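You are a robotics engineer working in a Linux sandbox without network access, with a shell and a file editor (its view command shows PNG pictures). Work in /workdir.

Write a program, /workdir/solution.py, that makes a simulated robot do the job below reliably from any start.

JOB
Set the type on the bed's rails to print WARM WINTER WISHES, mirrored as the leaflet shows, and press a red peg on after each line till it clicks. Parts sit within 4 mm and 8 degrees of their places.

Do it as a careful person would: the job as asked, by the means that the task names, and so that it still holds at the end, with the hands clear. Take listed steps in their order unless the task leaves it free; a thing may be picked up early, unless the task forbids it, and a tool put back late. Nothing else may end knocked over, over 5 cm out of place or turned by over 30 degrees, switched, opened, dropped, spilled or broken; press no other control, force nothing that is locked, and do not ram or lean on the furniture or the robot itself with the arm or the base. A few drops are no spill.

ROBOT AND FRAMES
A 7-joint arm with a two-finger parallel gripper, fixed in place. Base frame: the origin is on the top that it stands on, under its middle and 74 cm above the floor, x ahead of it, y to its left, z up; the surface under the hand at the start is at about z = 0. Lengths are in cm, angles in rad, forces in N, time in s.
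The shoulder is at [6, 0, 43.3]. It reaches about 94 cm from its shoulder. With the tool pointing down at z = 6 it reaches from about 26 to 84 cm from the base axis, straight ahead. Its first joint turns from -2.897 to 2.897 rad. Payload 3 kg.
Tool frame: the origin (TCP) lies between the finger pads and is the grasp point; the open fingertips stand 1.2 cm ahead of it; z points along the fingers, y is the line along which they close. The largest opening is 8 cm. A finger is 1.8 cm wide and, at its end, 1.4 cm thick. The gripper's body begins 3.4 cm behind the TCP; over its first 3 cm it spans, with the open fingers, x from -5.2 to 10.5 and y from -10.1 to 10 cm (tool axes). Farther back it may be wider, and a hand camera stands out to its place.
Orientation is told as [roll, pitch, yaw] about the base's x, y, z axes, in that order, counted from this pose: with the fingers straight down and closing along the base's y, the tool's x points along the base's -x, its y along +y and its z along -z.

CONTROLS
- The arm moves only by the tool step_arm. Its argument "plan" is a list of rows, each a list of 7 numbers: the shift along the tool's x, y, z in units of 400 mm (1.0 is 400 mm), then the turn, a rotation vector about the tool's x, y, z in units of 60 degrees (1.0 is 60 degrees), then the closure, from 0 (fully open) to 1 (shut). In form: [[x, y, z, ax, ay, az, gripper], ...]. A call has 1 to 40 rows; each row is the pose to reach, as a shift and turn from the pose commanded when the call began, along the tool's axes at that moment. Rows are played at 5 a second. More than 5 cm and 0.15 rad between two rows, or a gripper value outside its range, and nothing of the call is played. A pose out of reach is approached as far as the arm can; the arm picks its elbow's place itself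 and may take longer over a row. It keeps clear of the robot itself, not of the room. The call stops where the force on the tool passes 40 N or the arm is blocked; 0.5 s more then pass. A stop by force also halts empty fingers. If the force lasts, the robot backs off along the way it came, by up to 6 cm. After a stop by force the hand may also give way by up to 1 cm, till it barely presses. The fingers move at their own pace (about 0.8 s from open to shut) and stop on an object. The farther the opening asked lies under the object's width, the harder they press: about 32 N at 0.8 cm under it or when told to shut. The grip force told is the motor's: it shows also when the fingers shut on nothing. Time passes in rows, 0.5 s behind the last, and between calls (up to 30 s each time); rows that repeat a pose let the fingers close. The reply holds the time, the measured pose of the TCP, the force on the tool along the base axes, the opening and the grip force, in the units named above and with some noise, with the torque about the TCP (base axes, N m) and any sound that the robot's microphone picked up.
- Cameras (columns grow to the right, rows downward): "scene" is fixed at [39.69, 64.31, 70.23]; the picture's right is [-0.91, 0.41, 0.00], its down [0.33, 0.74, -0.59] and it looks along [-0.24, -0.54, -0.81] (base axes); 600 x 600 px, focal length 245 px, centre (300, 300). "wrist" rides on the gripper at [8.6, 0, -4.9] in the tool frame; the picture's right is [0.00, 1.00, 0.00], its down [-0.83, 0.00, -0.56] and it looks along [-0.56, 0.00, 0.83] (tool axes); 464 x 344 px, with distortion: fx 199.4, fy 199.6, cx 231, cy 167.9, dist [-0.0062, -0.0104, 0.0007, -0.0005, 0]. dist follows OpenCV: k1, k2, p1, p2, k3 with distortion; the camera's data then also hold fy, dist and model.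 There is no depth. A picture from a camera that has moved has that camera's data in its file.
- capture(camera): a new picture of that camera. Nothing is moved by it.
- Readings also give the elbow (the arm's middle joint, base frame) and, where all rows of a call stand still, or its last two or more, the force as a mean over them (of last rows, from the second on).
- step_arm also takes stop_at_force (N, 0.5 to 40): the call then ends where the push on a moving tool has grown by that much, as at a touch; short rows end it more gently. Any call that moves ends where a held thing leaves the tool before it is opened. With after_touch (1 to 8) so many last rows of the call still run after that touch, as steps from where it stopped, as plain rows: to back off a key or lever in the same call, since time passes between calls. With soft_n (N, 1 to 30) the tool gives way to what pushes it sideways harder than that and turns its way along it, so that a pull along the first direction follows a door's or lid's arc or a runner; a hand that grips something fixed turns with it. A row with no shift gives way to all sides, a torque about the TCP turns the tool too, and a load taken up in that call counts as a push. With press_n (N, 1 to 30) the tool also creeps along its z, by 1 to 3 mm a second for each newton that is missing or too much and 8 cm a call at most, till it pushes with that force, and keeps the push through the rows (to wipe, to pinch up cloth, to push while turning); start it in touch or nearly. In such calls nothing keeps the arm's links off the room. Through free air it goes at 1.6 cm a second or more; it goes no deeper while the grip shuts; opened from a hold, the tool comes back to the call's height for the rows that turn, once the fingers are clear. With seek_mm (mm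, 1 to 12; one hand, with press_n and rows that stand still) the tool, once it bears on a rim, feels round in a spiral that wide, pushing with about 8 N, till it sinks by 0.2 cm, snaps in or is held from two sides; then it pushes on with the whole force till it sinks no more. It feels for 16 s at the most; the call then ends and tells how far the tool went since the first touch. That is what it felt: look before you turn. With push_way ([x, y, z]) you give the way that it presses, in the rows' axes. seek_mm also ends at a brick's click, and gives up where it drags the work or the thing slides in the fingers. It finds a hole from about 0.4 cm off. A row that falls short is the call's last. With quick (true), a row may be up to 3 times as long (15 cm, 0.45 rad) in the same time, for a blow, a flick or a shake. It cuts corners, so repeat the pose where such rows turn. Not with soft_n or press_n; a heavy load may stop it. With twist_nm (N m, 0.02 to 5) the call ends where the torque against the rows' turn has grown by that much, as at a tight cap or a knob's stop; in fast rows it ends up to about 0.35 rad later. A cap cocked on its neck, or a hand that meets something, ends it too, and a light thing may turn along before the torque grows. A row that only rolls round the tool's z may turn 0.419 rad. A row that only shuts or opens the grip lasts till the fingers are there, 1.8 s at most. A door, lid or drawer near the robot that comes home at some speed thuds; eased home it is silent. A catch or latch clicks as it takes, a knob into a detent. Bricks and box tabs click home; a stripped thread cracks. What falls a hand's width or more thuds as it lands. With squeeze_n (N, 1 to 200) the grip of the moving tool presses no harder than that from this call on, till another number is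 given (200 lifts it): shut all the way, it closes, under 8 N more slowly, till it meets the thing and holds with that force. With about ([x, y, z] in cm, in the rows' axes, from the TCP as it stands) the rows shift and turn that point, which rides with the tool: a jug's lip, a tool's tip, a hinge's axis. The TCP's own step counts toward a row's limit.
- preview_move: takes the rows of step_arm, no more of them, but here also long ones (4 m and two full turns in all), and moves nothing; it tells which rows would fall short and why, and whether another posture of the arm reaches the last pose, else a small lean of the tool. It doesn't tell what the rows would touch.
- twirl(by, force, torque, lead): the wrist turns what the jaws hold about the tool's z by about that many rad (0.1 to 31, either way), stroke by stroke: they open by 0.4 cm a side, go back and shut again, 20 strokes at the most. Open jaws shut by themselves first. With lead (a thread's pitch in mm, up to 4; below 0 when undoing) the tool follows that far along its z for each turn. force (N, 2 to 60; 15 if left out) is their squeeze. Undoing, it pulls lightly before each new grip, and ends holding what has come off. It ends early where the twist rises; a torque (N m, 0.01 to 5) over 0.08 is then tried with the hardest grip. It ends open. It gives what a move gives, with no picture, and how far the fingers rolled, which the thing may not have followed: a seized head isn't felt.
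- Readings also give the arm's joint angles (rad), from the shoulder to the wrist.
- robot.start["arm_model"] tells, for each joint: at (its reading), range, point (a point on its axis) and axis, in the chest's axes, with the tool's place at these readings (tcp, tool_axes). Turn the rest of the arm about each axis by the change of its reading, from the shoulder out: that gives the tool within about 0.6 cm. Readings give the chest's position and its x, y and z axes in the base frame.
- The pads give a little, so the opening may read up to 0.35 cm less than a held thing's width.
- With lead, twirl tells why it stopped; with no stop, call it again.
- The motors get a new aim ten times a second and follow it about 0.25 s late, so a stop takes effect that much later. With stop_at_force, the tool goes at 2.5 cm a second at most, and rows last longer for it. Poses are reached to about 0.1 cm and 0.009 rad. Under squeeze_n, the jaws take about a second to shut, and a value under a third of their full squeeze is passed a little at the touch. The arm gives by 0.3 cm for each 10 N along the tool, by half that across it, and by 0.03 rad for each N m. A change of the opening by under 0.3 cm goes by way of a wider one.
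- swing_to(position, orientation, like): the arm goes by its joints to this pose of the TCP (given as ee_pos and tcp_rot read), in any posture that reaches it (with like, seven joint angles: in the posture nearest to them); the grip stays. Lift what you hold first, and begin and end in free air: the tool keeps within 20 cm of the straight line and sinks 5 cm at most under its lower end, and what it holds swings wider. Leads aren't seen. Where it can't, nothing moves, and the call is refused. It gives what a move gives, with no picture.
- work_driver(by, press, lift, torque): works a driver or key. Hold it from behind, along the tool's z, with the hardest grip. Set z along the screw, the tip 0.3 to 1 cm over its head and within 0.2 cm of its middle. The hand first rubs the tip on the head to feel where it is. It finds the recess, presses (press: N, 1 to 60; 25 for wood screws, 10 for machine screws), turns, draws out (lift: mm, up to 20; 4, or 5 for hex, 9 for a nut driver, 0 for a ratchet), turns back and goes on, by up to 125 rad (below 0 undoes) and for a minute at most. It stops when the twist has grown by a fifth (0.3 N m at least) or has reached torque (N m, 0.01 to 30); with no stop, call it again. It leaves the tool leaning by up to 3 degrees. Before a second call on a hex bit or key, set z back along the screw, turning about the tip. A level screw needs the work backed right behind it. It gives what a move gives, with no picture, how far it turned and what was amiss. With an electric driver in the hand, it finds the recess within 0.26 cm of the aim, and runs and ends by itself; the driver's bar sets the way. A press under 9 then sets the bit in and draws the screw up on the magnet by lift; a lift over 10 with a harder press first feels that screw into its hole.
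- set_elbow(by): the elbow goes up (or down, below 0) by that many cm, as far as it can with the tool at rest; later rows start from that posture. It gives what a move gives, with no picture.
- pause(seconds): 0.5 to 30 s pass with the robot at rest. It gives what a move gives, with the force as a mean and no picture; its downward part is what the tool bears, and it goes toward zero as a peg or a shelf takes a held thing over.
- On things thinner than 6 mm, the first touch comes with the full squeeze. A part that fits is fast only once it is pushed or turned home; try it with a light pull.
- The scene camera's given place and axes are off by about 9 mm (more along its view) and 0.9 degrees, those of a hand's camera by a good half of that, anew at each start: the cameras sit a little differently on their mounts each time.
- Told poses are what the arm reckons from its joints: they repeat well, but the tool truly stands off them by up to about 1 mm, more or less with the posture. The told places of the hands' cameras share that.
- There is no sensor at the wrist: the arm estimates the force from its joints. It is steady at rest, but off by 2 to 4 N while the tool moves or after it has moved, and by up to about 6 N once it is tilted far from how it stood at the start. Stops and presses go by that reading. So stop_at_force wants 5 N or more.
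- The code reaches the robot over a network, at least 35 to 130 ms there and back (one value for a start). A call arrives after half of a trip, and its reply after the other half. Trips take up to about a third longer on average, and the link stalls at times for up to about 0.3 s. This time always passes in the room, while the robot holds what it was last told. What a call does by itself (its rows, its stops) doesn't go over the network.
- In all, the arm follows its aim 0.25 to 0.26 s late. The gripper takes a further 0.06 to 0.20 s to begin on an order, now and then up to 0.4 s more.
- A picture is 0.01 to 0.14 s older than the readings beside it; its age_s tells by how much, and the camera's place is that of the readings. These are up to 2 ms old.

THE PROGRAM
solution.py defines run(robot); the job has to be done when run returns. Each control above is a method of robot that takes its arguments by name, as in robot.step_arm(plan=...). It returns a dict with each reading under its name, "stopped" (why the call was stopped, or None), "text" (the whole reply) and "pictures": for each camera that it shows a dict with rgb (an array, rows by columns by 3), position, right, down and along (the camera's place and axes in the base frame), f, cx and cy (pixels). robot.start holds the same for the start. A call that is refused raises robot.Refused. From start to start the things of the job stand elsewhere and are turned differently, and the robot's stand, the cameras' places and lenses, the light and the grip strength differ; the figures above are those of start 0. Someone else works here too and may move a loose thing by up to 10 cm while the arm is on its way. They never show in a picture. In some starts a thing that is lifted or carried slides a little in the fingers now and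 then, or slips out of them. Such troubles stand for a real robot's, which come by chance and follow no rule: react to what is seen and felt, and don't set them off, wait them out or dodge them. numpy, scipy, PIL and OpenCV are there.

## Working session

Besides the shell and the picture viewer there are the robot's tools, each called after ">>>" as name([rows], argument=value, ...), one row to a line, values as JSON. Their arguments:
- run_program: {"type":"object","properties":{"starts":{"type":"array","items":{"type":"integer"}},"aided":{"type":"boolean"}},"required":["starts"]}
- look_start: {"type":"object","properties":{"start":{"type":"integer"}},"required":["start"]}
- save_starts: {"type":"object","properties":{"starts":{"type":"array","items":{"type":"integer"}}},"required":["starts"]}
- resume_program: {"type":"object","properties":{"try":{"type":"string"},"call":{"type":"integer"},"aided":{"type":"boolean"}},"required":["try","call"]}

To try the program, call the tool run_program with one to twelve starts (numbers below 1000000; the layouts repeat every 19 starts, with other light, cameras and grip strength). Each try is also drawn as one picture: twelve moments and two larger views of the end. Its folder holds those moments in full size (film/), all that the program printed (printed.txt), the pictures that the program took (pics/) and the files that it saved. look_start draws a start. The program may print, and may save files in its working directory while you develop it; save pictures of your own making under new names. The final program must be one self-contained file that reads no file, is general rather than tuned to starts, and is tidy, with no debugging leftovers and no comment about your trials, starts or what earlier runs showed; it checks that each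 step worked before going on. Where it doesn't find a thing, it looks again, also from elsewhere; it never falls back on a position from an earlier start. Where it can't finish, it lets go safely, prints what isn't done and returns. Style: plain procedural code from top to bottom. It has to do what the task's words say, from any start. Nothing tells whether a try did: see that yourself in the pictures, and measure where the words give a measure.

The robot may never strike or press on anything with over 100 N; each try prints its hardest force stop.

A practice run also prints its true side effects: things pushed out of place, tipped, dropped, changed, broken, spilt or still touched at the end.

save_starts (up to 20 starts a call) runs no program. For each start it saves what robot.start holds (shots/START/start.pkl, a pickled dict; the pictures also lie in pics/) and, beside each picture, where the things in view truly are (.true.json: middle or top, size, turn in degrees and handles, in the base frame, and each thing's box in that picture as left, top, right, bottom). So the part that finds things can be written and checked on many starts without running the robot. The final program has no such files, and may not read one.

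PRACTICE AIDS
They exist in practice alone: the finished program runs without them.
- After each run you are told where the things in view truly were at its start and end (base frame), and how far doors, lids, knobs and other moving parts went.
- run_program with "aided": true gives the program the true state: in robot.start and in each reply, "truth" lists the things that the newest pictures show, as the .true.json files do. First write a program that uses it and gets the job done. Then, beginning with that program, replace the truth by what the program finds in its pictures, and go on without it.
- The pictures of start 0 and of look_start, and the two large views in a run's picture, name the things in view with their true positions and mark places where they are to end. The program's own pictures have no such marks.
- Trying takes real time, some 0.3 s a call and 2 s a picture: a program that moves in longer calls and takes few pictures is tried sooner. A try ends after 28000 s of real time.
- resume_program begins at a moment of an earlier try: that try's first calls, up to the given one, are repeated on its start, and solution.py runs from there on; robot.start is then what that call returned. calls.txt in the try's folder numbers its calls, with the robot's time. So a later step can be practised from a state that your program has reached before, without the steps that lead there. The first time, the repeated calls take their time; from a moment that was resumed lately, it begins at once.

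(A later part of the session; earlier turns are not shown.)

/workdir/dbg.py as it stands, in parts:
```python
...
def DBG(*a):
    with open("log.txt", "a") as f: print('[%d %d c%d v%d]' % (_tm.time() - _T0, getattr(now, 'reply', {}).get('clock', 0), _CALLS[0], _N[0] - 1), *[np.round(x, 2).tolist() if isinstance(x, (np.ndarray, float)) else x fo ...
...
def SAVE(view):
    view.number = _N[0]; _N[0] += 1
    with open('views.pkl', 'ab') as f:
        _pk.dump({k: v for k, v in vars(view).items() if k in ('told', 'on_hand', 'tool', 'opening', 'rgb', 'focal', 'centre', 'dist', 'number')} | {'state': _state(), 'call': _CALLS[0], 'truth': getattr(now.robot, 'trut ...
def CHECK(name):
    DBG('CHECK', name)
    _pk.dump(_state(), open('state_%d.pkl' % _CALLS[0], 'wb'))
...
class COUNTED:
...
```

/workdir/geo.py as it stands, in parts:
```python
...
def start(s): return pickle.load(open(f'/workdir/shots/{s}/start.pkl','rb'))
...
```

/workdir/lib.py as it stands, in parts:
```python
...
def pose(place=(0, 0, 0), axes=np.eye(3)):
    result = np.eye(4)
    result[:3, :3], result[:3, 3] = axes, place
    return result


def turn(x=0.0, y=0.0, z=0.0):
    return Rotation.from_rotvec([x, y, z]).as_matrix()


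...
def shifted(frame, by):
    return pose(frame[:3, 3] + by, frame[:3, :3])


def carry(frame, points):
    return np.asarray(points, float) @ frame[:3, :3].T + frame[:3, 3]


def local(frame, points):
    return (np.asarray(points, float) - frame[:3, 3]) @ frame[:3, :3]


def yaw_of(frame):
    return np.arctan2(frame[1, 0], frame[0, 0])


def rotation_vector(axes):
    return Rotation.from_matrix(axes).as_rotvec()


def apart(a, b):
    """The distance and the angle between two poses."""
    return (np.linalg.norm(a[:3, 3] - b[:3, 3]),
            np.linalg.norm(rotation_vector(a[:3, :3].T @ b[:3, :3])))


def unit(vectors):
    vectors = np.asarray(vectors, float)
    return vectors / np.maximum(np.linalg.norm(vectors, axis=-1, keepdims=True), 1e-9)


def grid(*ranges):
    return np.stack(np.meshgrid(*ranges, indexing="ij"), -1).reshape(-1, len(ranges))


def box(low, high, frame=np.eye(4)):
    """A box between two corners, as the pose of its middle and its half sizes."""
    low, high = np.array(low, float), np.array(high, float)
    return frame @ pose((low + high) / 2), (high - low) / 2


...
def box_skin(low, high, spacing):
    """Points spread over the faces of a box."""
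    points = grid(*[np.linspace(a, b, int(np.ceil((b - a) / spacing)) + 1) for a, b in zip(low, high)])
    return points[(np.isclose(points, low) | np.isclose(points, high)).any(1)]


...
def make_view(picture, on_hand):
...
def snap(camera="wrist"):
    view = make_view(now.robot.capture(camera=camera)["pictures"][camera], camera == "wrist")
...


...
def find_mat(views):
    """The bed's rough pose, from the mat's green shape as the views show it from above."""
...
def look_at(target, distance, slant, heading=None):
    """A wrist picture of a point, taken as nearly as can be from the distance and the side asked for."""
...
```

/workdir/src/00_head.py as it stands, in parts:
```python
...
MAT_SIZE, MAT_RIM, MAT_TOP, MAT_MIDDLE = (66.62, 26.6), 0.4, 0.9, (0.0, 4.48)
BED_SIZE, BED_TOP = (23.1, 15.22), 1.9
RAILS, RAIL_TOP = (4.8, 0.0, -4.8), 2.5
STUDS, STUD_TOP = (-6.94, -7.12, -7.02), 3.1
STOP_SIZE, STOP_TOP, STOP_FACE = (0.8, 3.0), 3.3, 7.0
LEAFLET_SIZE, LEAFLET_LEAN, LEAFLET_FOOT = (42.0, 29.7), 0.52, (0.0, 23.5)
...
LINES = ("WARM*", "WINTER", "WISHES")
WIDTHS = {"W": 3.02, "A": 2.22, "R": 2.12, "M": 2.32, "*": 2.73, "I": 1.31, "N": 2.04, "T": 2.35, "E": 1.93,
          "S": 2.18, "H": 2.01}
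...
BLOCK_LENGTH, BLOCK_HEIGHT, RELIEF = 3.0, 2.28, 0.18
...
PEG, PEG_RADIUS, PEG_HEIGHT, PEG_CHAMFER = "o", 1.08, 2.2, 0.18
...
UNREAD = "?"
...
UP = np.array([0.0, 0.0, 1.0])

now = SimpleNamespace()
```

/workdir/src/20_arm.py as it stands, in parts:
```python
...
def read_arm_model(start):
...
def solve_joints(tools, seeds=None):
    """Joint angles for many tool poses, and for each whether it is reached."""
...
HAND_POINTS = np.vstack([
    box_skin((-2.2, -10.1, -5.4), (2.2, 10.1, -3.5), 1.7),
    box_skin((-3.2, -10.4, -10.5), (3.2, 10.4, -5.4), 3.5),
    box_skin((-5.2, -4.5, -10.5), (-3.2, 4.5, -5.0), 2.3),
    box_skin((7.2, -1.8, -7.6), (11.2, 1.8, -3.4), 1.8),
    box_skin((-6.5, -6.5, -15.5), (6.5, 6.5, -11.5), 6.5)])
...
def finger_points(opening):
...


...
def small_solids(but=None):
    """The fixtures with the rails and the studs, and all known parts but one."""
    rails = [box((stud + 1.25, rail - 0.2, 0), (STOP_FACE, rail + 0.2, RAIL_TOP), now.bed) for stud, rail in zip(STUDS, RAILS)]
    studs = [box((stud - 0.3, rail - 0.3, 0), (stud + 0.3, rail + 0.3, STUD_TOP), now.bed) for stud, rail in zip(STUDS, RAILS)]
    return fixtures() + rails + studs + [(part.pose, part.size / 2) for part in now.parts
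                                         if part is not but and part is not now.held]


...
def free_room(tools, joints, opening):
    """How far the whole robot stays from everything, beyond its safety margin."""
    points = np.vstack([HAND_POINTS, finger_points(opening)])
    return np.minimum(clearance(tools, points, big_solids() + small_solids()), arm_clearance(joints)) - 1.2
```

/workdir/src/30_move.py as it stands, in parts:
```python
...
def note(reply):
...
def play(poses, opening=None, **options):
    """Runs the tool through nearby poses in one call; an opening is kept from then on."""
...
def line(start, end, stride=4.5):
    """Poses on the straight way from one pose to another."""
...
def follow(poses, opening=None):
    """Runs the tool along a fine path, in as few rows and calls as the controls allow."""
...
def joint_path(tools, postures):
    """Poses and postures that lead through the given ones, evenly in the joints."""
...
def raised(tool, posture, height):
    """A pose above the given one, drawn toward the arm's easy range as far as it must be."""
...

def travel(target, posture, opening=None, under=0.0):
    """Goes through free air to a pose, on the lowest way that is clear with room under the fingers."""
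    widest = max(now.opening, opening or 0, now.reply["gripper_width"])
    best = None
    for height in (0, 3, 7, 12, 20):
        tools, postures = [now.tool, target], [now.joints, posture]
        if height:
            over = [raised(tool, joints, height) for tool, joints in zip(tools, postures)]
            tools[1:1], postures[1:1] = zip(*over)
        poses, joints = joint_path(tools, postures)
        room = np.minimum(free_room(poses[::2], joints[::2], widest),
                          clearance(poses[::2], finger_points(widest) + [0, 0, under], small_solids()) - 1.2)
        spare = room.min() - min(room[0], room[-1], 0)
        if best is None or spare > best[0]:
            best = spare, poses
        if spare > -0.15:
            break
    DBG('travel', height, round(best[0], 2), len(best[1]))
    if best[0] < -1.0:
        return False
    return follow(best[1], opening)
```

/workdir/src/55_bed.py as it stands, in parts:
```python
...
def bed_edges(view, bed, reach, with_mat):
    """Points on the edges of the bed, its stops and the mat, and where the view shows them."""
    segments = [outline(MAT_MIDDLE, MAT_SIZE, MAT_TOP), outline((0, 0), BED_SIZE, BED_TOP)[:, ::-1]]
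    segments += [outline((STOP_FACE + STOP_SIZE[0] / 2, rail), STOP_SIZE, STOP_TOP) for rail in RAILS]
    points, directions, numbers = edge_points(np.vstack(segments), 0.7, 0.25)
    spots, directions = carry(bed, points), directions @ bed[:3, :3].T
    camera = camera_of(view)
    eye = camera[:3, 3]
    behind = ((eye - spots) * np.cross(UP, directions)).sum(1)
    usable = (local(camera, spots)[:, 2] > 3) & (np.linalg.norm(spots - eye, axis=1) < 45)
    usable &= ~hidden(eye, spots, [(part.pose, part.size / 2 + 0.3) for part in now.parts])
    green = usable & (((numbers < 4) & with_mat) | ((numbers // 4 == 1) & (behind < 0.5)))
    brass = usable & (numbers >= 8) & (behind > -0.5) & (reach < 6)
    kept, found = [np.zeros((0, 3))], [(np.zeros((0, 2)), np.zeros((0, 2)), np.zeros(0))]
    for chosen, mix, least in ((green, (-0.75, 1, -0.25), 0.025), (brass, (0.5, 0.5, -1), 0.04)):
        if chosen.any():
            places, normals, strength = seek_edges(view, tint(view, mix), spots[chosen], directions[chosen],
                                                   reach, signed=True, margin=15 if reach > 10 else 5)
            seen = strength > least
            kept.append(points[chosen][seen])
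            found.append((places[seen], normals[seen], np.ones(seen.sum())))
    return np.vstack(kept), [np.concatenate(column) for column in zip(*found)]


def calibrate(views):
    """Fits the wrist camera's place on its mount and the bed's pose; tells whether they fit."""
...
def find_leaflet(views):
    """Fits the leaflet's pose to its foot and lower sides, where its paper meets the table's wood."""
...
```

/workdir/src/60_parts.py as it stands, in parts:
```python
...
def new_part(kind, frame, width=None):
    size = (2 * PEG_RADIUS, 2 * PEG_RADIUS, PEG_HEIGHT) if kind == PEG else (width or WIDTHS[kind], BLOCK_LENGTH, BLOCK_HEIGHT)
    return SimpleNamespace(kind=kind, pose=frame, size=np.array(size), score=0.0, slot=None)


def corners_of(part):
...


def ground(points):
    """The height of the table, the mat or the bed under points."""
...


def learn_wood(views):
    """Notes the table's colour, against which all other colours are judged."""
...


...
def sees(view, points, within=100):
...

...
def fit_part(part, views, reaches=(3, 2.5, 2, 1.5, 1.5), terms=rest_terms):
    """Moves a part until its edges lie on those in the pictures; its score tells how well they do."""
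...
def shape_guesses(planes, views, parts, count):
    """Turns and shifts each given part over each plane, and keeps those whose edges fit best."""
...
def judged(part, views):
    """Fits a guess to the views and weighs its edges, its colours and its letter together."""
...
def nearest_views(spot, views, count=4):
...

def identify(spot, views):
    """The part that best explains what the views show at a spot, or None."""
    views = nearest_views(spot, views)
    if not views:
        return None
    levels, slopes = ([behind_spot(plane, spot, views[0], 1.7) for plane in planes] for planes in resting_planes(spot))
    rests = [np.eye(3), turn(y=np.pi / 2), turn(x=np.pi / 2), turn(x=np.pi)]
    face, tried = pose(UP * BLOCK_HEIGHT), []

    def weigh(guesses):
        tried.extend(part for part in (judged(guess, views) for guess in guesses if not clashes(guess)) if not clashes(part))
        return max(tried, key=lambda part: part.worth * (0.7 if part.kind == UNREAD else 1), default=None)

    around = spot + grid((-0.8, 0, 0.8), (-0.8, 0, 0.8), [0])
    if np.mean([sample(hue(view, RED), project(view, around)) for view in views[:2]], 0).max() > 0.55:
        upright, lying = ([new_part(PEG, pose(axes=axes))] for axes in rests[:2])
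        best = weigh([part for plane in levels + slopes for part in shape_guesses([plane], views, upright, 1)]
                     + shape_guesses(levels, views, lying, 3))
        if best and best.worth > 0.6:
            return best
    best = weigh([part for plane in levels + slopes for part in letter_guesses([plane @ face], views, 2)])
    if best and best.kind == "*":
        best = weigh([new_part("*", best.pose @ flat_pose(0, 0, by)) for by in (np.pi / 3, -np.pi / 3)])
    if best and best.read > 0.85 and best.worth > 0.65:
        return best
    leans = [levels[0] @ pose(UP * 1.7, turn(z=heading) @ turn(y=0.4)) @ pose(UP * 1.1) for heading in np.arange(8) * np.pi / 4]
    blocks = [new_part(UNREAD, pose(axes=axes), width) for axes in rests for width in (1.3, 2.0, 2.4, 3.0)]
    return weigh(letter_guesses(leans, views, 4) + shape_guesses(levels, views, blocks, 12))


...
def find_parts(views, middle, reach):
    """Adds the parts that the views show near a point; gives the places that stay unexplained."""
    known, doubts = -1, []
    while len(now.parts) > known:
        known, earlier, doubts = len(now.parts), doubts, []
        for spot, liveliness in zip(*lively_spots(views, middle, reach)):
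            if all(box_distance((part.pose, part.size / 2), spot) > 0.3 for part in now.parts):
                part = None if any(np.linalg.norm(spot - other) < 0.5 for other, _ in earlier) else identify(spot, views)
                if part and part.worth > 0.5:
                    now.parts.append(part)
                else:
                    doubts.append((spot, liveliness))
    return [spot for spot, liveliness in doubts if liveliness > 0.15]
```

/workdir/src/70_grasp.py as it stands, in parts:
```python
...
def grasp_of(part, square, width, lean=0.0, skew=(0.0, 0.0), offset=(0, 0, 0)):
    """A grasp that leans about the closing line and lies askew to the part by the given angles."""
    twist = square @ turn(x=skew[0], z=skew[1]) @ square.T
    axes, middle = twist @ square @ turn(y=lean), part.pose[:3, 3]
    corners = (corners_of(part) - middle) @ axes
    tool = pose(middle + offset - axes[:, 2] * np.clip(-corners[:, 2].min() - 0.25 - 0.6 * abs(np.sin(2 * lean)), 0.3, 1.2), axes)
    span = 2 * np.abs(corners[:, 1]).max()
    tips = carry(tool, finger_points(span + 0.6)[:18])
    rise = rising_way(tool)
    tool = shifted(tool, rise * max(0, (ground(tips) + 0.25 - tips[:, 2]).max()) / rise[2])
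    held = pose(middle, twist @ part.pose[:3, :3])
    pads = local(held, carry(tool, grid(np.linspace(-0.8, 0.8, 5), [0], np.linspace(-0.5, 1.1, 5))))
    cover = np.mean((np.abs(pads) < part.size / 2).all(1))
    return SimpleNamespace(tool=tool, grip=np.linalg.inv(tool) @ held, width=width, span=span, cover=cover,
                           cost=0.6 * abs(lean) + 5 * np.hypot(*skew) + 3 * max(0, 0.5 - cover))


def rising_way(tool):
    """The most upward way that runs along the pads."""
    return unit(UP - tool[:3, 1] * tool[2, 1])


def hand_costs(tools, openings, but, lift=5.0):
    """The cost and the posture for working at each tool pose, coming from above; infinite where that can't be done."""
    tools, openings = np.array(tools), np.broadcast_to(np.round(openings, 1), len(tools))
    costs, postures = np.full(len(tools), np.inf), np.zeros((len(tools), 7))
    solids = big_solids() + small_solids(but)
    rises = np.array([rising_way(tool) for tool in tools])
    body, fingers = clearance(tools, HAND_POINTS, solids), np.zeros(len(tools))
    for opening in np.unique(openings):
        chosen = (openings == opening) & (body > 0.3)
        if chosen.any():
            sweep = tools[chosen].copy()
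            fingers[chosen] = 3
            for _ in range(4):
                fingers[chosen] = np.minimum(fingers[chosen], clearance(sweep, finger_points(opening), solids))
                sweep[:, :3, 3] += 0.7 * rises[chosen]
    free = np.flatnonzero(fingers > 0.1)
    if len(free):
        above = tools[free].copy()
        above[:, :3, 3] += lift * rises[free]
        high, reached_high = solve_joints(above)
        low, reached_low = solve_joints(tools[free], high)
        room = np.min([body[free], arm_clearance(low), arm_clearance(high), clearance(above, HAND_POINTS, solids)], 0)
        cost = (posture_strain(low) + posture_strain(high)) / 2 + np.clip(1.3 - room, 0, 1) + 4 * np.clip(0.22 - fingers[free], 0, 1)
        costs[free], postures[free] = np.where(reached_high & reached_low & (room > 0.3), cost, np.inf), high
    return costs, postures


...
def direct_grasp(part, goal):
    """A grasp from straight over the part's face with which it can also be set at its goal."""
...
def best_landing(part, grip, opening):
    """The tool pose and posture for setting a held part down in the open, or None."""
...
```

>>> resume_program(try="011_start0", call=112)

```text
start 0: the program ran to its end; ended at 190 s after 28 calls; force stops 0; side effects: type quoin0 is still touched; picture: runs/013_start0/film.png
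truly, at the start (base frame, cm): letter w block middle [27.9, 19.4, 1.2], turned 91.0 degrees; letter a block middle [45.3, 23.6, 2.1], turned -155.0 degrees; letter r block middle [25.5, 6.6, 1.2], turned -127.0 degrees; letter m block middle [22.1, 12.6, 1.2], turned -116.0 degrees; snowflake block middle [33.4, -19.4, 2.1], turned 42.0 degrees; letter w block middle [31.0, -6.8, 2.1], turned 68.0 degrees; letter i block middle [30.9, -13.9, 2.1], turned 22.0 degrees; letter n block middle [61.0, 12.2, 2.1], turned 34.0 degrees; letter t block middle [61.4, 39.2, 1.2], turned 49.0 degrees; letter e block middle [19.9, -29.9, 1.2], turned -165.0 degrees; letter r block middle [43.4, 38.8, 1.2], turned 121.0 degrees; letter w block middle [26.1, -9.8, 2.1], turned 140.0 degrees; letter i block middle [45.4, 32.8, 1.2], turned 75.0 degrees; letter h block middle [51.9, 0.6, 2.1], turned 3.0 degrees; letter e block middle [58.4, 1.1, 2.1], turned -164.0 degrees; letter s block middle [30.9, -28.4, 2.1], turned -163.0 degrees
truly, at the end (base frame, cm): letter w block middle [40.6, -0.8, 3.2], turned -135.0 degrees; letter a block middle [42.5, 0.9, 3.2], turned -135.0 degrees; letter r block middle [25.5, 6.6, 1.2], turned -127.0 degrees; letter m block middle [22.1, 12.6, 1.2], turned -116.0 degrees; letter w block middle [37.1, 2.5, 3.2], turned -135.0 degrees; letter n block middle [61.0, 12.2, 2.1], turned 34.0 degrees; letter t block middle [61.4, 39.2, 1.2], turned 49.0 degrees; letter e block middle [19.9, -29.9, 1.2], turned -165.0 degrees; letter r block middle [43.4, 38.8, 1.2], turned 121.0 degrees; letter w block middle [26.1, -9.8, 2.1], turned 140.0 degrees; letter i block middle [38.7, 4.0, 3.2], turned 45.0 degrees; letter h block middle [51.9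, 0.5, 2.1], turned 3.0 degrees; letter e block middle [58.4, 1.1, 2.1], turned -164.0 degrees; letter s block middle [30.9, -28.4, 2.1], turned -163.0 degrees; red locking peg middle [49.3, 7.8, 4.7], turned 52.0 degrees; red locking peg middle [31.1, 28.6, 1.1], turned -149.0 degrees
```

```bash
cd /workdir && cat runs/013_start0/log.txt | cut -c1-320
```

```text
[3 152 c114 v-1] hover [-0.04, -0.02, 1.48] [-0.3, 1.0, 0.7] [] None
[12 152 c116 v0] STOP step_arm stopped in row 17: the force on the tool changed by as much as was ask | HEARD snap
[12 157 c116 v0] down [-0.08, 0.05, 0.1] [0.8, 1.8, -2.3] [] None
[16 158 c118 v1] pull [-0.09, 0.05, 0.1] [3.4, 4.2, -6.3] [] [3.51, 4.26, -6.48]
[18 158 c119 v1] STOP step_arm None | HEARD pop
[18 159 c119 v1] pull [-0.02, 0.07, 0.4] [1.3, 2.6, -1.6] [] [1.13, 2.53, -1.72]
[21 160 c120 v1] pull [-0.04, 0.04, 0.47] [0.8, 0.8, -1.6] [] [0.93, 1.39, -1.64]
[24 161 c121 v1] pull [-0.04, 0.05, 0.57] [-0.4, 0.2, -0.9] [] [-0.27, 0.32, -1.08]
[26 163 c122 v1] pull [-0.05, 0.07, 0.65] [0.3, 0.0, -1.0] [] [0.24, 0.0, -1.14]
[28 164 c123 v1] pull [-0.04, 0.05, 0.77] [-0.4, 0.0, -1.6] [] [-0.24, -0.02, -1.68]
[31 165 c125 v2] up [0.06, 0.05, 2.2] [-0.6, 0.4, -1.7] [] None
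[33 166 c127 v2] hover [0.03, 0.14, 1.47] [-1.0, 0.2, -0.8] [] None
[36 166 c128 v2] STOP step_arm stopped in row 6: the force on the tool changed by as much as was aske | HEARD None
[36 168 c128 v2] down [-0.0, 0.17, 1.28] [-1.1, -0.1, 0.1] [] None
[46 168 c129 v2] STOP step_arm stopped in row 4: it sank and bears again, or is held from two sides;  | HEARD snap
[46 172 c129 v2] seek [-0.06, 0.05, 0.08] [-0.3, -0.5, 0.2] ['the tool went since the first touch: [-0.05, 0.15, -1.19]'] [-2.88, 0.31, 7.31]
[47 172 c130 v2] STOP step_arm None | HEARD pop
[50 174 c132 v2] hover [0.03, 0.16, 1.49] [0.1, 0.1, -0.6] [] None
[53 174 c133 v2] STOP step_arm stopped in row 6: the force on the tool changed by as much as was aske | HEARD None
[53 176 c133 v2] down [-0.05, 0.15, 1.24] [-1.9, 1.0, 0.7] [] None
[59 176 c134 v2] STOP step_arm stopped in row 4: it sank and bears again, or is held from two sides;  | HEARD snap
[59 179 c134 v2] seek [-0.07, 0.06, 0.08] [0.2, 1.3, 0.1] ['the tool went since the first touch: [-0.08, 0.07, -1.1]'] [-2.41, 1.37, 6.93]
[61 179 c135 v2] STOP step_arm None | HEARD pop
[64 182 c137 v2] hover [-0.02, 0.29, 1.51] [-0.6, 1.1, -1.6] [] None
[66 182 c138 v2] STOP step_arm stopped in row 5: the force on the tool changed by as much as was aske | HEARD None
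[66 183 c138 v2] down [-0.05, 0.29, 1.24] [0.1, 0.0, 0.4] [] None
[79 183 c139 v2] STOP step_arm stopped in row 4: it sank and bears again, or is held from two sides;  | HEARD snap
[79 189 c139 v2] seek [-0.08, 0.06, 0.06] [-1.0, -0.3, 0.8] ['the tool went since the first touch: [-0.16, 0.25, -1.18]'] [-0.93, -0.59, 7.32]
[82 189 c140 v2] STOP step_arm None | HEARD pop
```

```bash
cd /workdir && python - <<'E'
p='src/00_head.py'; s=open(p).read()
s=s.replace("BED_SIZE, BED_TOP = (23.1, 15.22), 1.9","BED_SIZE, BED_EDGE, BED_TOP = (23.1, 15.22), 1.9, 2.05")
s=s.replace("RAILS, RAIL_TOP = (4.8, 0.0, -4.8), 2.5","RAILS, RAIL_LENGTHS, RAIL_TOP = (4.8, 0.0, -4.8), (12.66, 12.82, 12.73), 2.55")
s=s.replace("(-6.94, -7.12, -7.02), 3.1","(-6.94, -7.12, -7.02), 3.2")
s=s.replace('now = SimpleNamespace()','''# Views that cover the bed and the table: the point in the bed's frame, the distance, the slant and the heading.
BED_VIEWS = ((0, 8, 28, 0.3, 1.57), (0, 0, 18, 0.42, 2.9), (0, 0, 17, 0.0, 1.57), (0, 0, 18, 0.42, 0.2))
TABLE_VIEWS = ((-14, 19, 20, 0.3, 0.4), (-12, -14, 22, 0.2, 1.57), (-33, -11, 22, 0.2, 1.57), (-37, 5, 22, 0.2, 1.57),
               (-33, 18, 21, 0.1, 1.57), (-11, 19, 21, 0.0, 1.57), (11, 19, 21, 0.0, 1.57), (32, 18, 21, 0.1, 1.57),
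               (34, 4, 22, 0.2, 1.57), (29, -8, 22, 0.2, 1.57), (9, -14, 22, 0.2, 1.57), (14, 19, 20, 0.3, 2.7))

now = SimpleNamespace()''')
open(p,'w').write(s)
p='src/55_bed.py'; s=open(p).read()
s=s.replace("BED_SIZE, BED_TOP)[:, ::-1]","BED_SIZE, BED_EDGE)[:, ::-1]")
open(p,'w').write(s)
p='src/20_arm.py'; s=open(p).read()
s=s.replace('''box((stud + 1.25, rail - 0.2, 0), (STOP_FACE, rail + 0.2, RAIL_TOP), now.bed) for stud, rail in zip(STUDS, RAILS)]''','''box((STOP_FACE - length, rail - 0.2, 0), (STOP_FACE, rail + 0.2, RAIL_TOP), now.bed)
             for length, rail in zip(RAIL_LENGTHS, RAILS)]''')
s=s.replace('''    points = np.vstack([HAND_POINTS, finger_points(opening)])
''','''    points = np.vstack([HAND_POINTS, finger_points(opening)])
    if now.held:
        points = np.vstack([points, carry(now.grip, box_skin(-now.held.size / 2, now.held.size / 2, 1.0))])
''')
open(p,'w').write(s)
p='src/30_move.py'; s=open(p).read()
a=s.index("def travel(")
s=s[:a]+'''def travel(target, posture, opening=None):
    """Goes through free air to a pose, on the lowest way that is clear."""
    widest = max(now.opening, opening or 0, now.reply["gripper_width"])
    best = None
    for height in (0, 1.5, 3.5, 7, 12, 20):
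        tools, postures = [now.tool, target], [now.joints, posture]
        if height:
            over = [raised(tool, joints, height) for tool, joints in zip(tools, postures)]
            tools[1:1], postures[1:1] = zip(*over)
        poses, joints = joint_path(tools, postures)
        checked = np.array([now.tool] + poses[::2] + [target])
        room = free_room(checked, np.vstack([now.joints, joints[::2], posture]), widest)
        allowed = [room[end] + 0.25 * np.linalg.norm(checked[:, :3, 3] - checked[end, :3, 3], axis=1) for end in (0, -1)]
        spare = (room - np.minimum(np.min(allowed, 0), 0)).min()
        if best is None or spare > best[0]:
            best = spare, poses
        if spare > -0.2:
            break
    DBG('travel', height, round(best[0], 2), len(best[1]))
    if best[0] < -1.0:
        return False
    return follow(best[1], opening)


def creep(target, force, stride=0.5):
    """Moves straight to a pose and stops at a touch; tells whether it got there."""
    return play(line(now.tool, target, max(stride, apart(now.tool, target)[0] / 39)), stop_at_force=force)


def rise(height):
    """Lifts the tool straight along its pads, gently at first."""
    way = rising_way(now.tool)
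    clear = shifted(now.tool, min(height, 1.8) * way)
    return play(line(now.tool, clear, 0.6) + line(clear, shifted(now.tool, height * way), 2.0))


def rising_way(tool):
    """The most upward way that runs along the pads."""
    return unit(UP - tool[:3, 1] * tool[2, 1])
'''
open(p,'w').write(s)
p='src/70_grasp.py'; s=open(p).read()
a=s.index("def rising_way"); b=s.index("def hand_costs")
s=s[:a]+s[b:]
s=s.replace("    rise = rising_way(tool)\n    tool = shifted(tool, rise * max(0, (ground(tips) + 0.25 - tips[:, 2]).max()) / rise[2])","    way = rising_way(tool)\n    tool = shifted(tool, way * max(0, (ground(tips) + 0.25 - tips[:, 2]).max()) / way[2])")
open(p,'w').write(s)
p='src/60_parts.py'; s=open(p).read()
s=s.replace("score=0.0, slot=None)","score=0.0, slot=None, failures=0)")
s=s.replace('''def identify(spot, views):
    """The part that best explains what the views show at a spot, or None."""''','''def identify(spot, views, hints=()):
    """The part that best explains what the views show at a spot, or None; hints are guesses to try as well."""''')
s=s.replace("        best = weigh([part for plane in levels + slopes for part in shape_guesses([plane], views, upright, 1)]","        best = weigh([part for plane in levels + slopes for part in shape_guesses([plane], views, upright, 1)]")
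s=s.replace("    around = spot + grid((-0.8, 0, 0.8), (-0.8, 0, 0.8), [0])\n    if np.mean","    weigh([fit_part(new_part(hint.kind, hint.pose, hint.size[0]), views, (5, 4)) for hint in hints])\n    around = spot + grid((-0.8, 0, 0.8), (-0.8, 0, 0.8), [0])\n    if np.mean")
s=s.replace("if part and part.worth > 0.5:","if part and part.worth > 0.52:")
open(p,'w').write(s)
E
cat > src/80_hand.py <<'E'


# ---------------------------------------------------------------- keeping track of the parts

def loose_parts():
    return [part for part in now.parts if part.slot is None and part is not now.held]


def forget(part):
    now.parts = [other for other in now.parts if other is not part]


def look_again(part, views):
    """Replaces what is known of a part by what the views show in its place; tells whether they show a part."""
    forget(part)
    seen = identify(part.pose[:3, 3], views, [part])
    DBG('again', part.kind, *((seen.kind, seen.size[0], seen.worth, seen.read, seen.pose[:3, 3] - part.pose[:3, 3], 'tilt', np.degrees(np.arccos(np.clip(seen.pose[2, 2], -1, 1)))) if seen else ()))
    if seen is None or seen.worth < 0.5:
        return False
    vars(part).update(vars(seen), failures=part.failures)
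    now.parts.append(part)
    return True


def rescan(views, middle, reach):
    """Brings the list of loose parts near a point up to date; gives the places that stay unexplained."""
    for part in loose_parts():
        near = [view for view in nearest_views(part.pose[:3, 3], views) if sees(view, corners_of(part), 32).all()]
        if near and np.all(np.abs(local(now.bed, part.pose[:3, 3]) - local(now.bed, middle))[:2] < reach):
            if judged(new_part(part.kind, part.pose, part.size[0]), near).worth < 0.5:
                forget(part)
    doubts = find_parts(views, middle, reach)
    DBG('scan', ''.join(sorted(part.kind for part in loose_parts())), len(now.parts), [local(now.bed, d)[:2].round().tolist() for d in doubts])
    return doubts


def views_around(spot, distance):
    """Two pictures of a spot from different sides."""
    views = look_at(spot, distance, 0.35)
    return views + look_at(spot, distance, 0.5, yaw_of(now.tool) + np.pi + 1.3 * np.sign(now.joints[6] + 0.8))


def search_near(spot):
    """Looks for a part that is no longer where it was."""
    spot = np.r_[spot[:2], ground(spot) + 1.2]
    for doubt in rescan(views_around(spot, 24), spot, (15, 15))[:3]:
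        rescan(views_around(doubt, 15), doubt, (4, 4))


def tour(stations, swerve=0.0):
    views = []
    for x, y, distance, slant, heading in stations:
        views += look_at(carry(now.bed, (x, y, 1.5)), distance, slant, yaw_of(now.bed) + heading + swerve)
    return views


def search_table(views):
    now.doubts = rescan(views, carry(now.bed, (0, -1, 0)), (52, 32))


# ---------------------------------------------------------------- taking and setting down

def grip_terms(part):
    """Equations for a small motion that would set a held part square and centred between the pads."""
    closing, axes = now.tool[:3, 1], part.pose[:3, :3]
    nearest = axes[:, np.abs(closing @ axes).argmax()]
    nearest = nearest * np.sign(nearest @ closing)
    if part.kind == PEG and abs(closing @ axes[:, 2]) < 0.7:
        nearest = unit(closing - axes[:, 2] * (closing @ axes[:, 2]))
    expected = now.tool @ now.grip
    rows, wanted = np.zeros((6, 6)), np.zeros(6)
    rows[:3, :3], rows[3:, 3:] = now.tool[:3, :3].T, now.tool[:3, :3].T
    wanted[:3] = (expected[:3, 3] - part.pose[:3, 3]) @ now.tool[:3, :3]
    wanted[1] = closing @ (now.tool[:3, 3] - part.pose[:3, 3])
    wanted[3:] = np.cross(nearest, closing) @ now.tool[:3, :3]
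    wanted[4] = rotation_vector(expected[:3, :3] @ axes.T) @ closing
    firm = np.array([8, 100, 8, 200, 40, 200])
    return rows * firm[:, None], wanted * firm


def holding():
    """Whether the fingers still hold the part; if not, it is looked for."""
    if now.held and now.reply["gripper_width"] < 0.9:
        part, now.held = now.held, None
        DBG('LOST', part.kind, local(now.bed, now.tool[:3, 3]))
        forget(part)
        play([now.tool], 3.0)
        search_near(now.tool[:3, 3])
    return now.held is not None


def check_grip():
    """Measures in a picture how the held part sits in the fingers."""
    view = snap()
    fit_part(now.held, [view], (4, 3, 2, 2), grip_terms)
    change = np.linalg.inv(now.tool) @ now.held.pose @ np.linalg.inv(now.grip)
    DBG('grip', now.held.kind, now.held.score, (change @ now.grip)[:3, 3] - now.grip[:3, 3], np.degrees(rotation_vector(change[:3, :3])), now.reply['gripper_width'])
    now.grip = change @ now.grip


def take(part, plan):
    """Looks closely at a part, grips it as the plan says and lifts it; tells whether the hand then holds it."""
    kind, grasp = part.kind, plan(part)
    for _ in range(3):
        if grasp is None or not travel(shifted(grasp.tool, 5 * rising_way(grasp.tool)), grasp.posture, grasp.opening):
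            return False
        if not look_again(part, [snap()]):
            search_near(part.pose[:3, 3])
            return False
        grasp = plan(part) if part.kind == kind else None
        if grasp and np.all(np.less(apart(now.tool, shifted(grasp.tool, 5 * rising_way(grasp.tool))), (1.5, 0.3))):
            break
    if grasp is None or not travel(shifted(grasp.tool, 3.2 * rising_way(grasp.tool)), grasp.posture, grasp.opening):
        return False
    if creep(grasp.tool, 8):
        play([grasp.tool], 0.0)
        DBG('shut', now.reply['gripper_width'], grasp.width, grasp.total, np.degrees(np.arccos(-now.tool[2, 2])), np.array(now.reply['force']))
        if -0.4 < now.reply["gripper_width"] - grasp.width < 0.3:
            now.held, now.grip = part, grasp.grip
            snap()
            rise(4.0)
            return holding()
        play([now.tool], grasp.opening)
    rise(5.0)
    return False


def holding_at(place):
    """The tool pose that puts the held part at a pose."""
    return place @ np.linalg.inv(now.grip)


def let_go(opening):
    part, now.held = now.held, None
    play([now.tool] * 2, opening)
    rise(5.0)
    return part


def set_aside():
    """Sets the held part down in the open, as nearly face up as the hand can."""
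    check_grip()
    opening = now.reply["gripper_width"] + 1.2
    landing = best_landing(now.held, now.grip, opening)
    DBG('aside', *((local(now.bed, landing[0][:3, 3]), np.degrees(np.arccos(-landing[0][2, 2])), np.degrees(np.arccos(np.clip((landing[0] @ now.grip)[2, 2], -1, 1)))) if landing else ()))
    if landing and travel(shifted(landing[0], 3 * UP), landing[1]):
        check_grip()
        play(line(now.tool, shifted(landing[0], 1.2 * UP)))
    if holding():
        creep(shifted(now.tool, (ground(now.held.pose[:3, 3]) - corners_of(now.held)[:, 2].min() - 0.25) * UP), 6, 0.15)
    if holding():
        part = let_go(opening)
        if not look_again(part, [snap()]):
            search_near(part.pose[:3, 3])


def slot_pose(row, column):
    """Where a block or, after the last block of a line, the peg belongs."""
    widths = np.array([WIDTHS[letter] for letter in LINES[row]])
    if column == len(widths):
        return now.bed @ pose((STUDS[row], RAILS[row], BED_TOP + PEG_HEIGHT / 2))
    widths += (RAIL_LENGTHS[row] - widths.sum()) / len(widths)
    return now.bed @ pose((STOP_FACE - widths[:column].sum() - widths[column] / 2, RAILS[row], BED_TOP + BLOCK_HEIGHT / 2))


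def height_over(goal):
    return now.held.pose[2, 3] - goal[2, 3]


def seat_block(goal):
    """Lowers the held block over the rail and slides it up to its neighbour."""
    back = -now.bed[:3, 0]
    play(line(now.tool, holding_at(shifted(goal, 0.35 * back + 2.8 * UP))))
    if not creep(holding_at(shifted(goal, 0.3 * back + 1.0 * UP)), 7, 0.4):
        return False
    play([holding_at(shifted(goal, 0.2 * back + 0.8 * UP))])
    DBG('before', local(goal, now.held.pose[:3, 3]))
    creep(holding_at(shifted(goal, 0.2 * back - 0.4 * UP)), 6, 0.1)
    DBG('down', local(goal, now.held.pose[:3, 3]), np.array(now.reply['force']))
    if height_over(goal) > 0.27:
        play([now.tool] * 2, press_n=8, seek_mm=2.5)
        DBG('sought', local(goal, now.held.pose[:3, 3]), np.array(now.reply['force']))
    if height_over(goal) > 0.27:
        return False
    play(line(now.tool, shifted(now.tool, 0.04 * UP + back * (back @ (goal[:3, 3] - now.held.pose[:3, 3]))), 0.12))
    DBG('slid', local(goal, now.held.pose[:3, 3]), np.array(now.reply['force']))
    return True


def seat_peg(goal):
    """Presses the held peg on its stud; tells whether it clicked."""
    play(line(now.tool, holding_at(shifted(goal, 2.8 * UP))))
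    if not creep(holding_at(shifted(goal, 1.6 * UP)), 7, 0.4):
        return False
    play([holding_at(shifted(goal, 1.5 * UP))])
    creep(holding_at(shifted(goal, -0.4 * UP)), 6, 0.1)
    DBG('down', local(goal, now.held.pose[:3, 3]), np.array(now.reply['force']))
    if "snap" not in str(now.reply.get("heard")):
        play([now.tool] * 2, press_n=15, seek_mm=4)
        DBG('sought', local(goal, now.held.pose[:3, 3]), np.array(now.reply['force']))
    return "snap" in str(now.reply.get("heard"))


def in_place(part, goal, views):
    """Whether the views show a part seated at its goal."""
    seen = new_part(part.kind, goal)
    forget(part)
    judged(fit_part(seen, views, (4, 3)), views)
    DBG('placed', part.kind, seen.worth, seen.read, local(goal, seen.pose[:3, 3]), np.degrees(rotation_vector(goal[:3, :3].T @ seen.pose[:3, :3])))
    now.parts.append(part)
    good = seen.worth > 0.45 and apart(seen.pose, goal)[0] < 0.3 and seen.pose[2, 2] > 0.995
    if good:
        part.pose = seen.pose
    return good


def deliver(slot):
    """Carries the held part to its slot and seats it; tells whether it then stands there."""
    goal, part = slot_pose(*slot), now.held
    for _ in range(3):
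        tool = holding_at(shifted(goal, 3.6 * UP))
        travel(tool, solve_joints([tool])[0][0])
        if not holding():
            return False
        check_grip()
        seated = seat_peg(goal) if part.kind == PEG else seat_block(goal)
        if not holding():
            return False
        if seated:
            let_go(now.reply["gripper_width"] + (0.9 if part.kind == PEG else 0.42))
            if in_place(part, goal, [snap()]) or in_place(part, goal, views_around(goal[:3, 3], 15)):
                part.slot = slot
            return part.slot is not None
        rise(3.6 - height_over(goal))
    if holding():
        set_aside()
    return False


def fill(slot, kind):
    """Finds a part of a kind and sets it in a slot; tells whether that worked."""
    searches = 0
    over = shifted(slot_pose(*slot), (1.3 if kind == PEG else 0.6) * UP)
    for _ in range(16):
        CHECK(('fill', slot, kind))
        loose = sorted((part for part in loose_parts() if part.failures < 4), key=lambda part: part.failures)
        fitting = [part for part in loose if part.kind == kind]
        unread = [part for part in loose if part.kind == UNREAD and kind != PEG]
        direct = [(grasp.total + part.failures, k) for k, part in enumerate(fitting) for grasp in [direct_grasp(part, over)] if grasp]
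        if direct and min(direct)[0] < 3:
            part = fitting[min(direct)[1]]
            if take(part, lambda part: direct_grasp(part, over)) and deliver(slot):
                return True
            part.failures += 1
        elif fitting or unread:
            part = (fitting or unread)[0]
            if part.kind == UNREAD and not (look_again(part, views_around(part.pose[:3, 3], 15)) and part.kind == UNREAD):
                continue
            if take(part, shifting_grasp):
                set_aside()
            else:
                part.failures += 1
        elif now.doubts:
            doubt = now.doubts.pop(0)
            rescan(views_around(doubt, 15), doubt, (5, 5))
        elif searches < 2:
            searches += 1
            search_table(tour(BED_VIEWS[:3] + TABLE_VIEWS, (0.8, -0.8)[searches - 1]))
        else:
            break
    return False
E
cat > src/90_run.py <<'E'


def begin(robot):
    vars(now).clear()
    now.robot, now.mount, now.parts, now.opening, now.held = COUNTED(robot), np.eye(4), [], 8.0, None
    note(robot.start)
    read_arm_model(robot.start)
    first = [make_view(robot.start["pictures"][name], name == "wrist") for name in ("scene", "wrist")]
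    for view in first: SAVE(view)
    score, now.bed = find_mat(first[:1])
    now.leaflet = now.bed @ pose((*LEAFLET_FOOT, 0), turn(x=np.pi / 2 - LEAFLET_LEAN))
    views = tour(BED_VIEWS)
    calibrate(views)
    views += tour(TABLE_VIEWS)
    calibrate(views)
    find_leaflet(views)
    learn_wood(views)
    search_table(views)


def run(robot):
    begin(robot)
    slots = [((row, column), letter) for row, line in enumerate(LINES) for column, letter in enumerate(line)]
    slots += [((row, len(line)), PEG) for row, line in enumerate(LINES)]
    for slot, kind in slots:
        if not any(part.slot == slot for part in now.parts) and not fill(slot, kind):
            print("not done:", slot, kind)
    tour(BED_VIEWS[1:3])
E
./build.sh; python -c "import solution"
```

```text
(no output)
```

>>> run_program(starts=[0,1,4,8], aided=true)

```text
start 0: the program ran to its end; ended at 638 s after 441 calls; force stops 0; side effects: none; picture: runs/014_start0/film.png
truly, at the start (base frame, cm): letter w block middle [27.9, 19.4, 1.2], turned 91.0 degrees; letter a block middle [45.3, 23.6, 2.1], turned -155.0 degrees; letter r block middle [25.5, 6.6, 1.2], turned -127.0 degrees; letter m block middle [22.1, 12.6, 1.2], turned -116.0 degrees; snowflake block middle [33.4, -19.4, 2.1], turned 42.0 degrees; letter w block middle [31.0, -6.8, 2.1], turned 68.0 degrees; letter i block middle [30.9, -13.9, 2.1], turned 22.0 degrees; letter n block middle [61.0, 12.2, 2.1], turned 34.0 degrees; letter t block middle [61.4, 39.2, 1.2], turned 49.0 degrees; letter e block middle [19.9, -29.9, 1.2], turned -165.0 degrees; letter r block middle [43.4, 38.8, 1.2], turned 121.0 degrees; letter w block middle [26.1, -9.8, 2.1], turned 140.0 degrees; letter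 i block middle [45.4, 32.8, 1.2], turned 75.0 degrees; letter h block middle [51.9, 0.6, 2.1], turned 3.0 degrees; letter e block middle [58.4, 1.1, 2.1], turned -164.0 degrees; letter s block middle [30.9, -28.4, 2.1], turned -163.0 degrees
truly, at the end (base frame, cm): letter w block middle [40.6, -0.9, 3.2], turned -135.0 degrees; letter a block middle [42.5, 1.0, 3.2], turned -135.0 degrees; letter r block middle [44.4, 9.7, 3.2], turned -135.0 degrees; letter m block middle [45.6, 4.1, 3.2], turned -135.0 degrees; snowflake block middle [47.4, 5.9, 3.2], turned -135.0 degrees; letter w block middle [37.1, 2.4, 3.2], turned -135.0 degrees; letter i block middle [35.3, 7.4, 3.2], turned 45.0 degrees; letter n block middle [39.8, 5.1, 3.2], turned 45.0 degrees; letter t block middle [41.4, 6.7, 3.2], turned -135.0 degrees; letter e block middle [42.9, 8.2, 3.2], turned -135.0 degrees; letter r block middle [44.0, 2.5, 3.2], turned -135.0 degrees; letter w block middle [33.8, 5.8, 3.2], turned -135.0 degrees; letter i block middle [38.6, 3.9, 3.2], turned 45.0 degrees; letter s block middle [40.7, 12.9, 3.2], turned -135.0 degrees; letter h block middle [38.0, 10.1, 3.2], turned -135.0 degrees; letter e block middle [39.3, 11.5, 3.2], turned -135.0 degrees

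start 1: the program ran to its end; ended at 731 s after 498 calls; force stops 0; side effects: none; picture: runs/014_start1/film.png
truly, at the start (base frame, cm): letter w block middle [70.0, -31.9, 1.5], turned 14.0 degrees; letter a block middle [67.2, -39.4, 2.1], turned -64.0 degrees; letter r block middle [37.1, -6.6, 1.2], turned 68.0 degrees; letter m block middle [12.1, -41.7, 2.1], turned -61.0 degrees; snowflake block middle [44.2, -35.6, 2.1], turned 176.0 degrees; letter w block middle [-2.4, -30.8, 1.6], turned 105.0 degrees; letter i block middle [0.6, -22.1, 2.1], turned 2.0 degrees; letter n block middle [64.8, -13.7, 1.2], turned 94.0 degrees; letter t block middle [44.8, -3.0, 1.2], turned -30.0 degrees; letter e block middle [6.2, -37.9, 2.1], turned -137.0 degrees; letter r block middle [68.2, -17.9, 1.8], turned 114.0 degrees; letter w block middle [-3.6, -36.9, 1.2], turned 161.0 degrees; letter i block middle [32.4, -35.8, 2.1], turned -178.0 degrees; letter s block middle [19.4, -22.3, 2.1], turned -13.0 degrees; letter h block middle [6.2, -23.9, 2.1], turned -155.0 degrees; letter e block middle [60.8, -43.4, 1.8], turned 4.0 degrees
truly, at the end (base frame, cm): letter w block middle [28.0, -19.7, 3.2], turned -180.0 degrees; letter a block middle [30.7, -29.3, 3.2], turned -180.0 degrees; letter r block middle [32.9, -29.3, 3.2], turned -180.0 degrees; letter m block middle [35.1, -29.3, 3.2], turned -180.0 degrees; snowflake block middle [37.8, -29.3, 3.2], turned -180.0 degrees; letter w block middle [27.9, -24.5, 3.2], turned -180.0 degrees; letter i block middle [30.1, -19.6, 3.2], turned -180.0 degrees; letter n block middle [31.7, -24.5, 3.2], turned 0.0 degrees; letter t block middle [33.9, -24.5, 3.2], turned -180.0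 degrees; letter e block middle [36.0, -24.5, 3.2], turned -180.0 degrees; letter r block middle [38.1, -24.5, 3.2], turned -180.0 degrees; letter w block middle [28.1, -29.3, 3.2], turned -180.0 degrees; letter i block middle [30.0, -24.5, 3.2], turned 0.0 degrees; letter s block middle [38.0, -19.6, 3.2], turned 180.0 degrees; letter h block middle [33.9, -19.6, 3.2], turned 0.0 degrees; letter e block middle [35.9, -19.6, 3.2], turned -180.0 degrees

start 4: the program ran to its end; ended at 667 s after 459 calls; force stops 0; side effects: none; picture: runs/014_start4/film.png
truly, at the start (base frame, cm): letter w block middle [47.6, 34.3, 1.2], turned -179.0 degrees; letter a block middle [63.0, 27.9, 2.1], turned -25.0 degrees; letter r block middle [68.2, 45.0, 1.2], turned -145.0 degrees; letter m block middle [26.2, -22.2, 1.6], turned 129.0 degrees; snowflake block middle [36.3, -17.7, 2.1], turned 161.0 degrees; letter w block middle [27.8, 20.1, 1.2], turned -157.0 degrees; letter i block middle [26.2, -11.5, 2.1], turned 108.0 degrees; letter n block middle [63.4, 14.6, 2.1], turned 134.0 degrees; letter t block middle [71.7, 22.6, 2.1], turned -19.0 degrees; letter e block middle [47.3, -8.6, 2.1], turned 63.0 degrees; letter r block middle [40.7, 27.7, 1.2], turned 59.0 degrees; letter w block middle [44.0, -16.4, 2.1], turned 98.0 degrees; letter i block middle [25.3, 10.4, 1.2], turned 141.0 degrees; letter s block middle [33.9, 15.2, 1.2], turned -58.0 degrees; letter h block middle [27.7, -5.4, 2.1], turned -7.0 degrees; letter e block middle [75.8, 13.5, 1.7], turned -115.0 degrees
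truly, at the end (base frame, cm): letter w block middle [44.1, 2.7, 3.2], turned -135.0 degrees; letter a block middle [46.0, 4.5, 3.2], turned -135.0 degrees; letter r block middle [47.8, 13.2, 3.2], turned -135.0 degrees; letter m block middle [49.2, 7.7, 3.2], turned -135.0 degrees; snowflake block middle [51.0, 9.6, 3.2], turned -135.0 degrees; letter w block middle [40.6, 6.0, 3.2], turned -135.0 degrees; letter i block middle [42.1, 7.5, 3.2], turned -135.0 degrees; letter n block middle [43.3, 8.7, 3.2], turned -135.0 degrees; letter t block middle [44.9, 10.2, 3.2], turned -135.0 degrees; letter e block middle [46.4, 11.7, 3.2], turned -135.0 degrees; letter r block middle [47.6, 6.1, 3.2], turned -135.0 degrees; letter w block middle [37.2, 9.5, 3.2], turned -135.0 degrees; letter i block middle [38.8, 11.0, 3.2], turned -135.0 degrees; letter s block middle [40.0, 12.2, 3.2], turned -135.0 degrees; letter h block middle [41.5, 13.7, 3.2], turned -135.0 degrees; letter e block middle [42.9, 15.1, 3.2], turned -135.0 degrees

start 8: the program ran to its end; ended at 917 s after 587 calls; force stops 0; side effects: none; picture: runs/014_start8/film.png
truly, at the start (base frame, cm): letter w block middle [28.2, 71.5, 2.1], turned 151.0 degrees; letter a block middle [24.7, 65.4, 2.1], turned -11.0 degrees; letter r block middle [39.5, 76.0, 2.1], turned -54.0 degrees; letter m block middle [43.5, 21.6, 1.8], turned 81.0 degrees; snowflake block middle [36.9, 7.6, 1.6], turned 24.0 degrees; letter w block middle [41.7, 12.1, 2.1], turned 171.0 degrees; letter i block middle [27.6, 23.5, 2.1], turned 124.0 degrees; letter n block middle [17.2, 81.1, 1.2], turned -177.0 degrees; letter t block middle [13.0, 73.1, 1.2], turned 52.0 degrees; letter e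 block middle [37.6, 18.1, 2.1], turned 62.0 degrees; letter r block middle [45.6, 57.6, 1.1], turned -4.0 degrees; letter w block middle [41.5, 44.7, 2.1], turned -6.0 degrees; letter i block middle [42.6, 66.6, 2.1], turned -66.0 degrees; letter s block middle [27.5, 14.2, 2.1], turned -107.0 degrees; letter h block middle [18.9, 58.6, 2.1], turned -88.0 degrees; letter e block middle [1.6, 47.3, 1.2], turned -13.0 degrees
truly, at the end (base frame, cm): letter w block middle [24.5, 38.0, 3.2], turned -90.0 degrees; letter a block middle [29.3, 40.8, 3.2], turned -90.0 degrees; letter r block middle [29.3, 43.0, 3.2], turned -90.0 degrees; letter m block middle [29.3, 45.3, 3.2], turned -90.0 degrees; snowflake block middle [29.3, 47.8, 3.2], turned -90.0 degrees; letter w block middle [29.3, 38.2, 3.2], turned -90.0 degrees; letter i block middle [24.5, 40.2, 3.2], turned 90.0 degrees; letter n block middle [24.5, 41.8, 3.2], turned -90.0 degrees; letter t block middle [24.5, 44.1, 3.2], turned -90.0 degrees; letter e block middle [19.6, 46.0, 3.2], turned -90.0 degrees; letter r block middle [24.4, 48.2, 3.2], turned -90.0 degrees; letter w block middle [19.7, 38.1, 3.2], turned -90.0 degrees; letter i block middle [19.7, 40.2, 3.2], turned 90.0 degrees; letter s block middle [19.7, 48.2, 3.2], turned -90.0 degrees; letter h block middle [19.7, 44.0, 3.2], turned 90.0 degrees; letter e block middle [24.4, 46.2, 3.2], turned -90.0 degrees
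```

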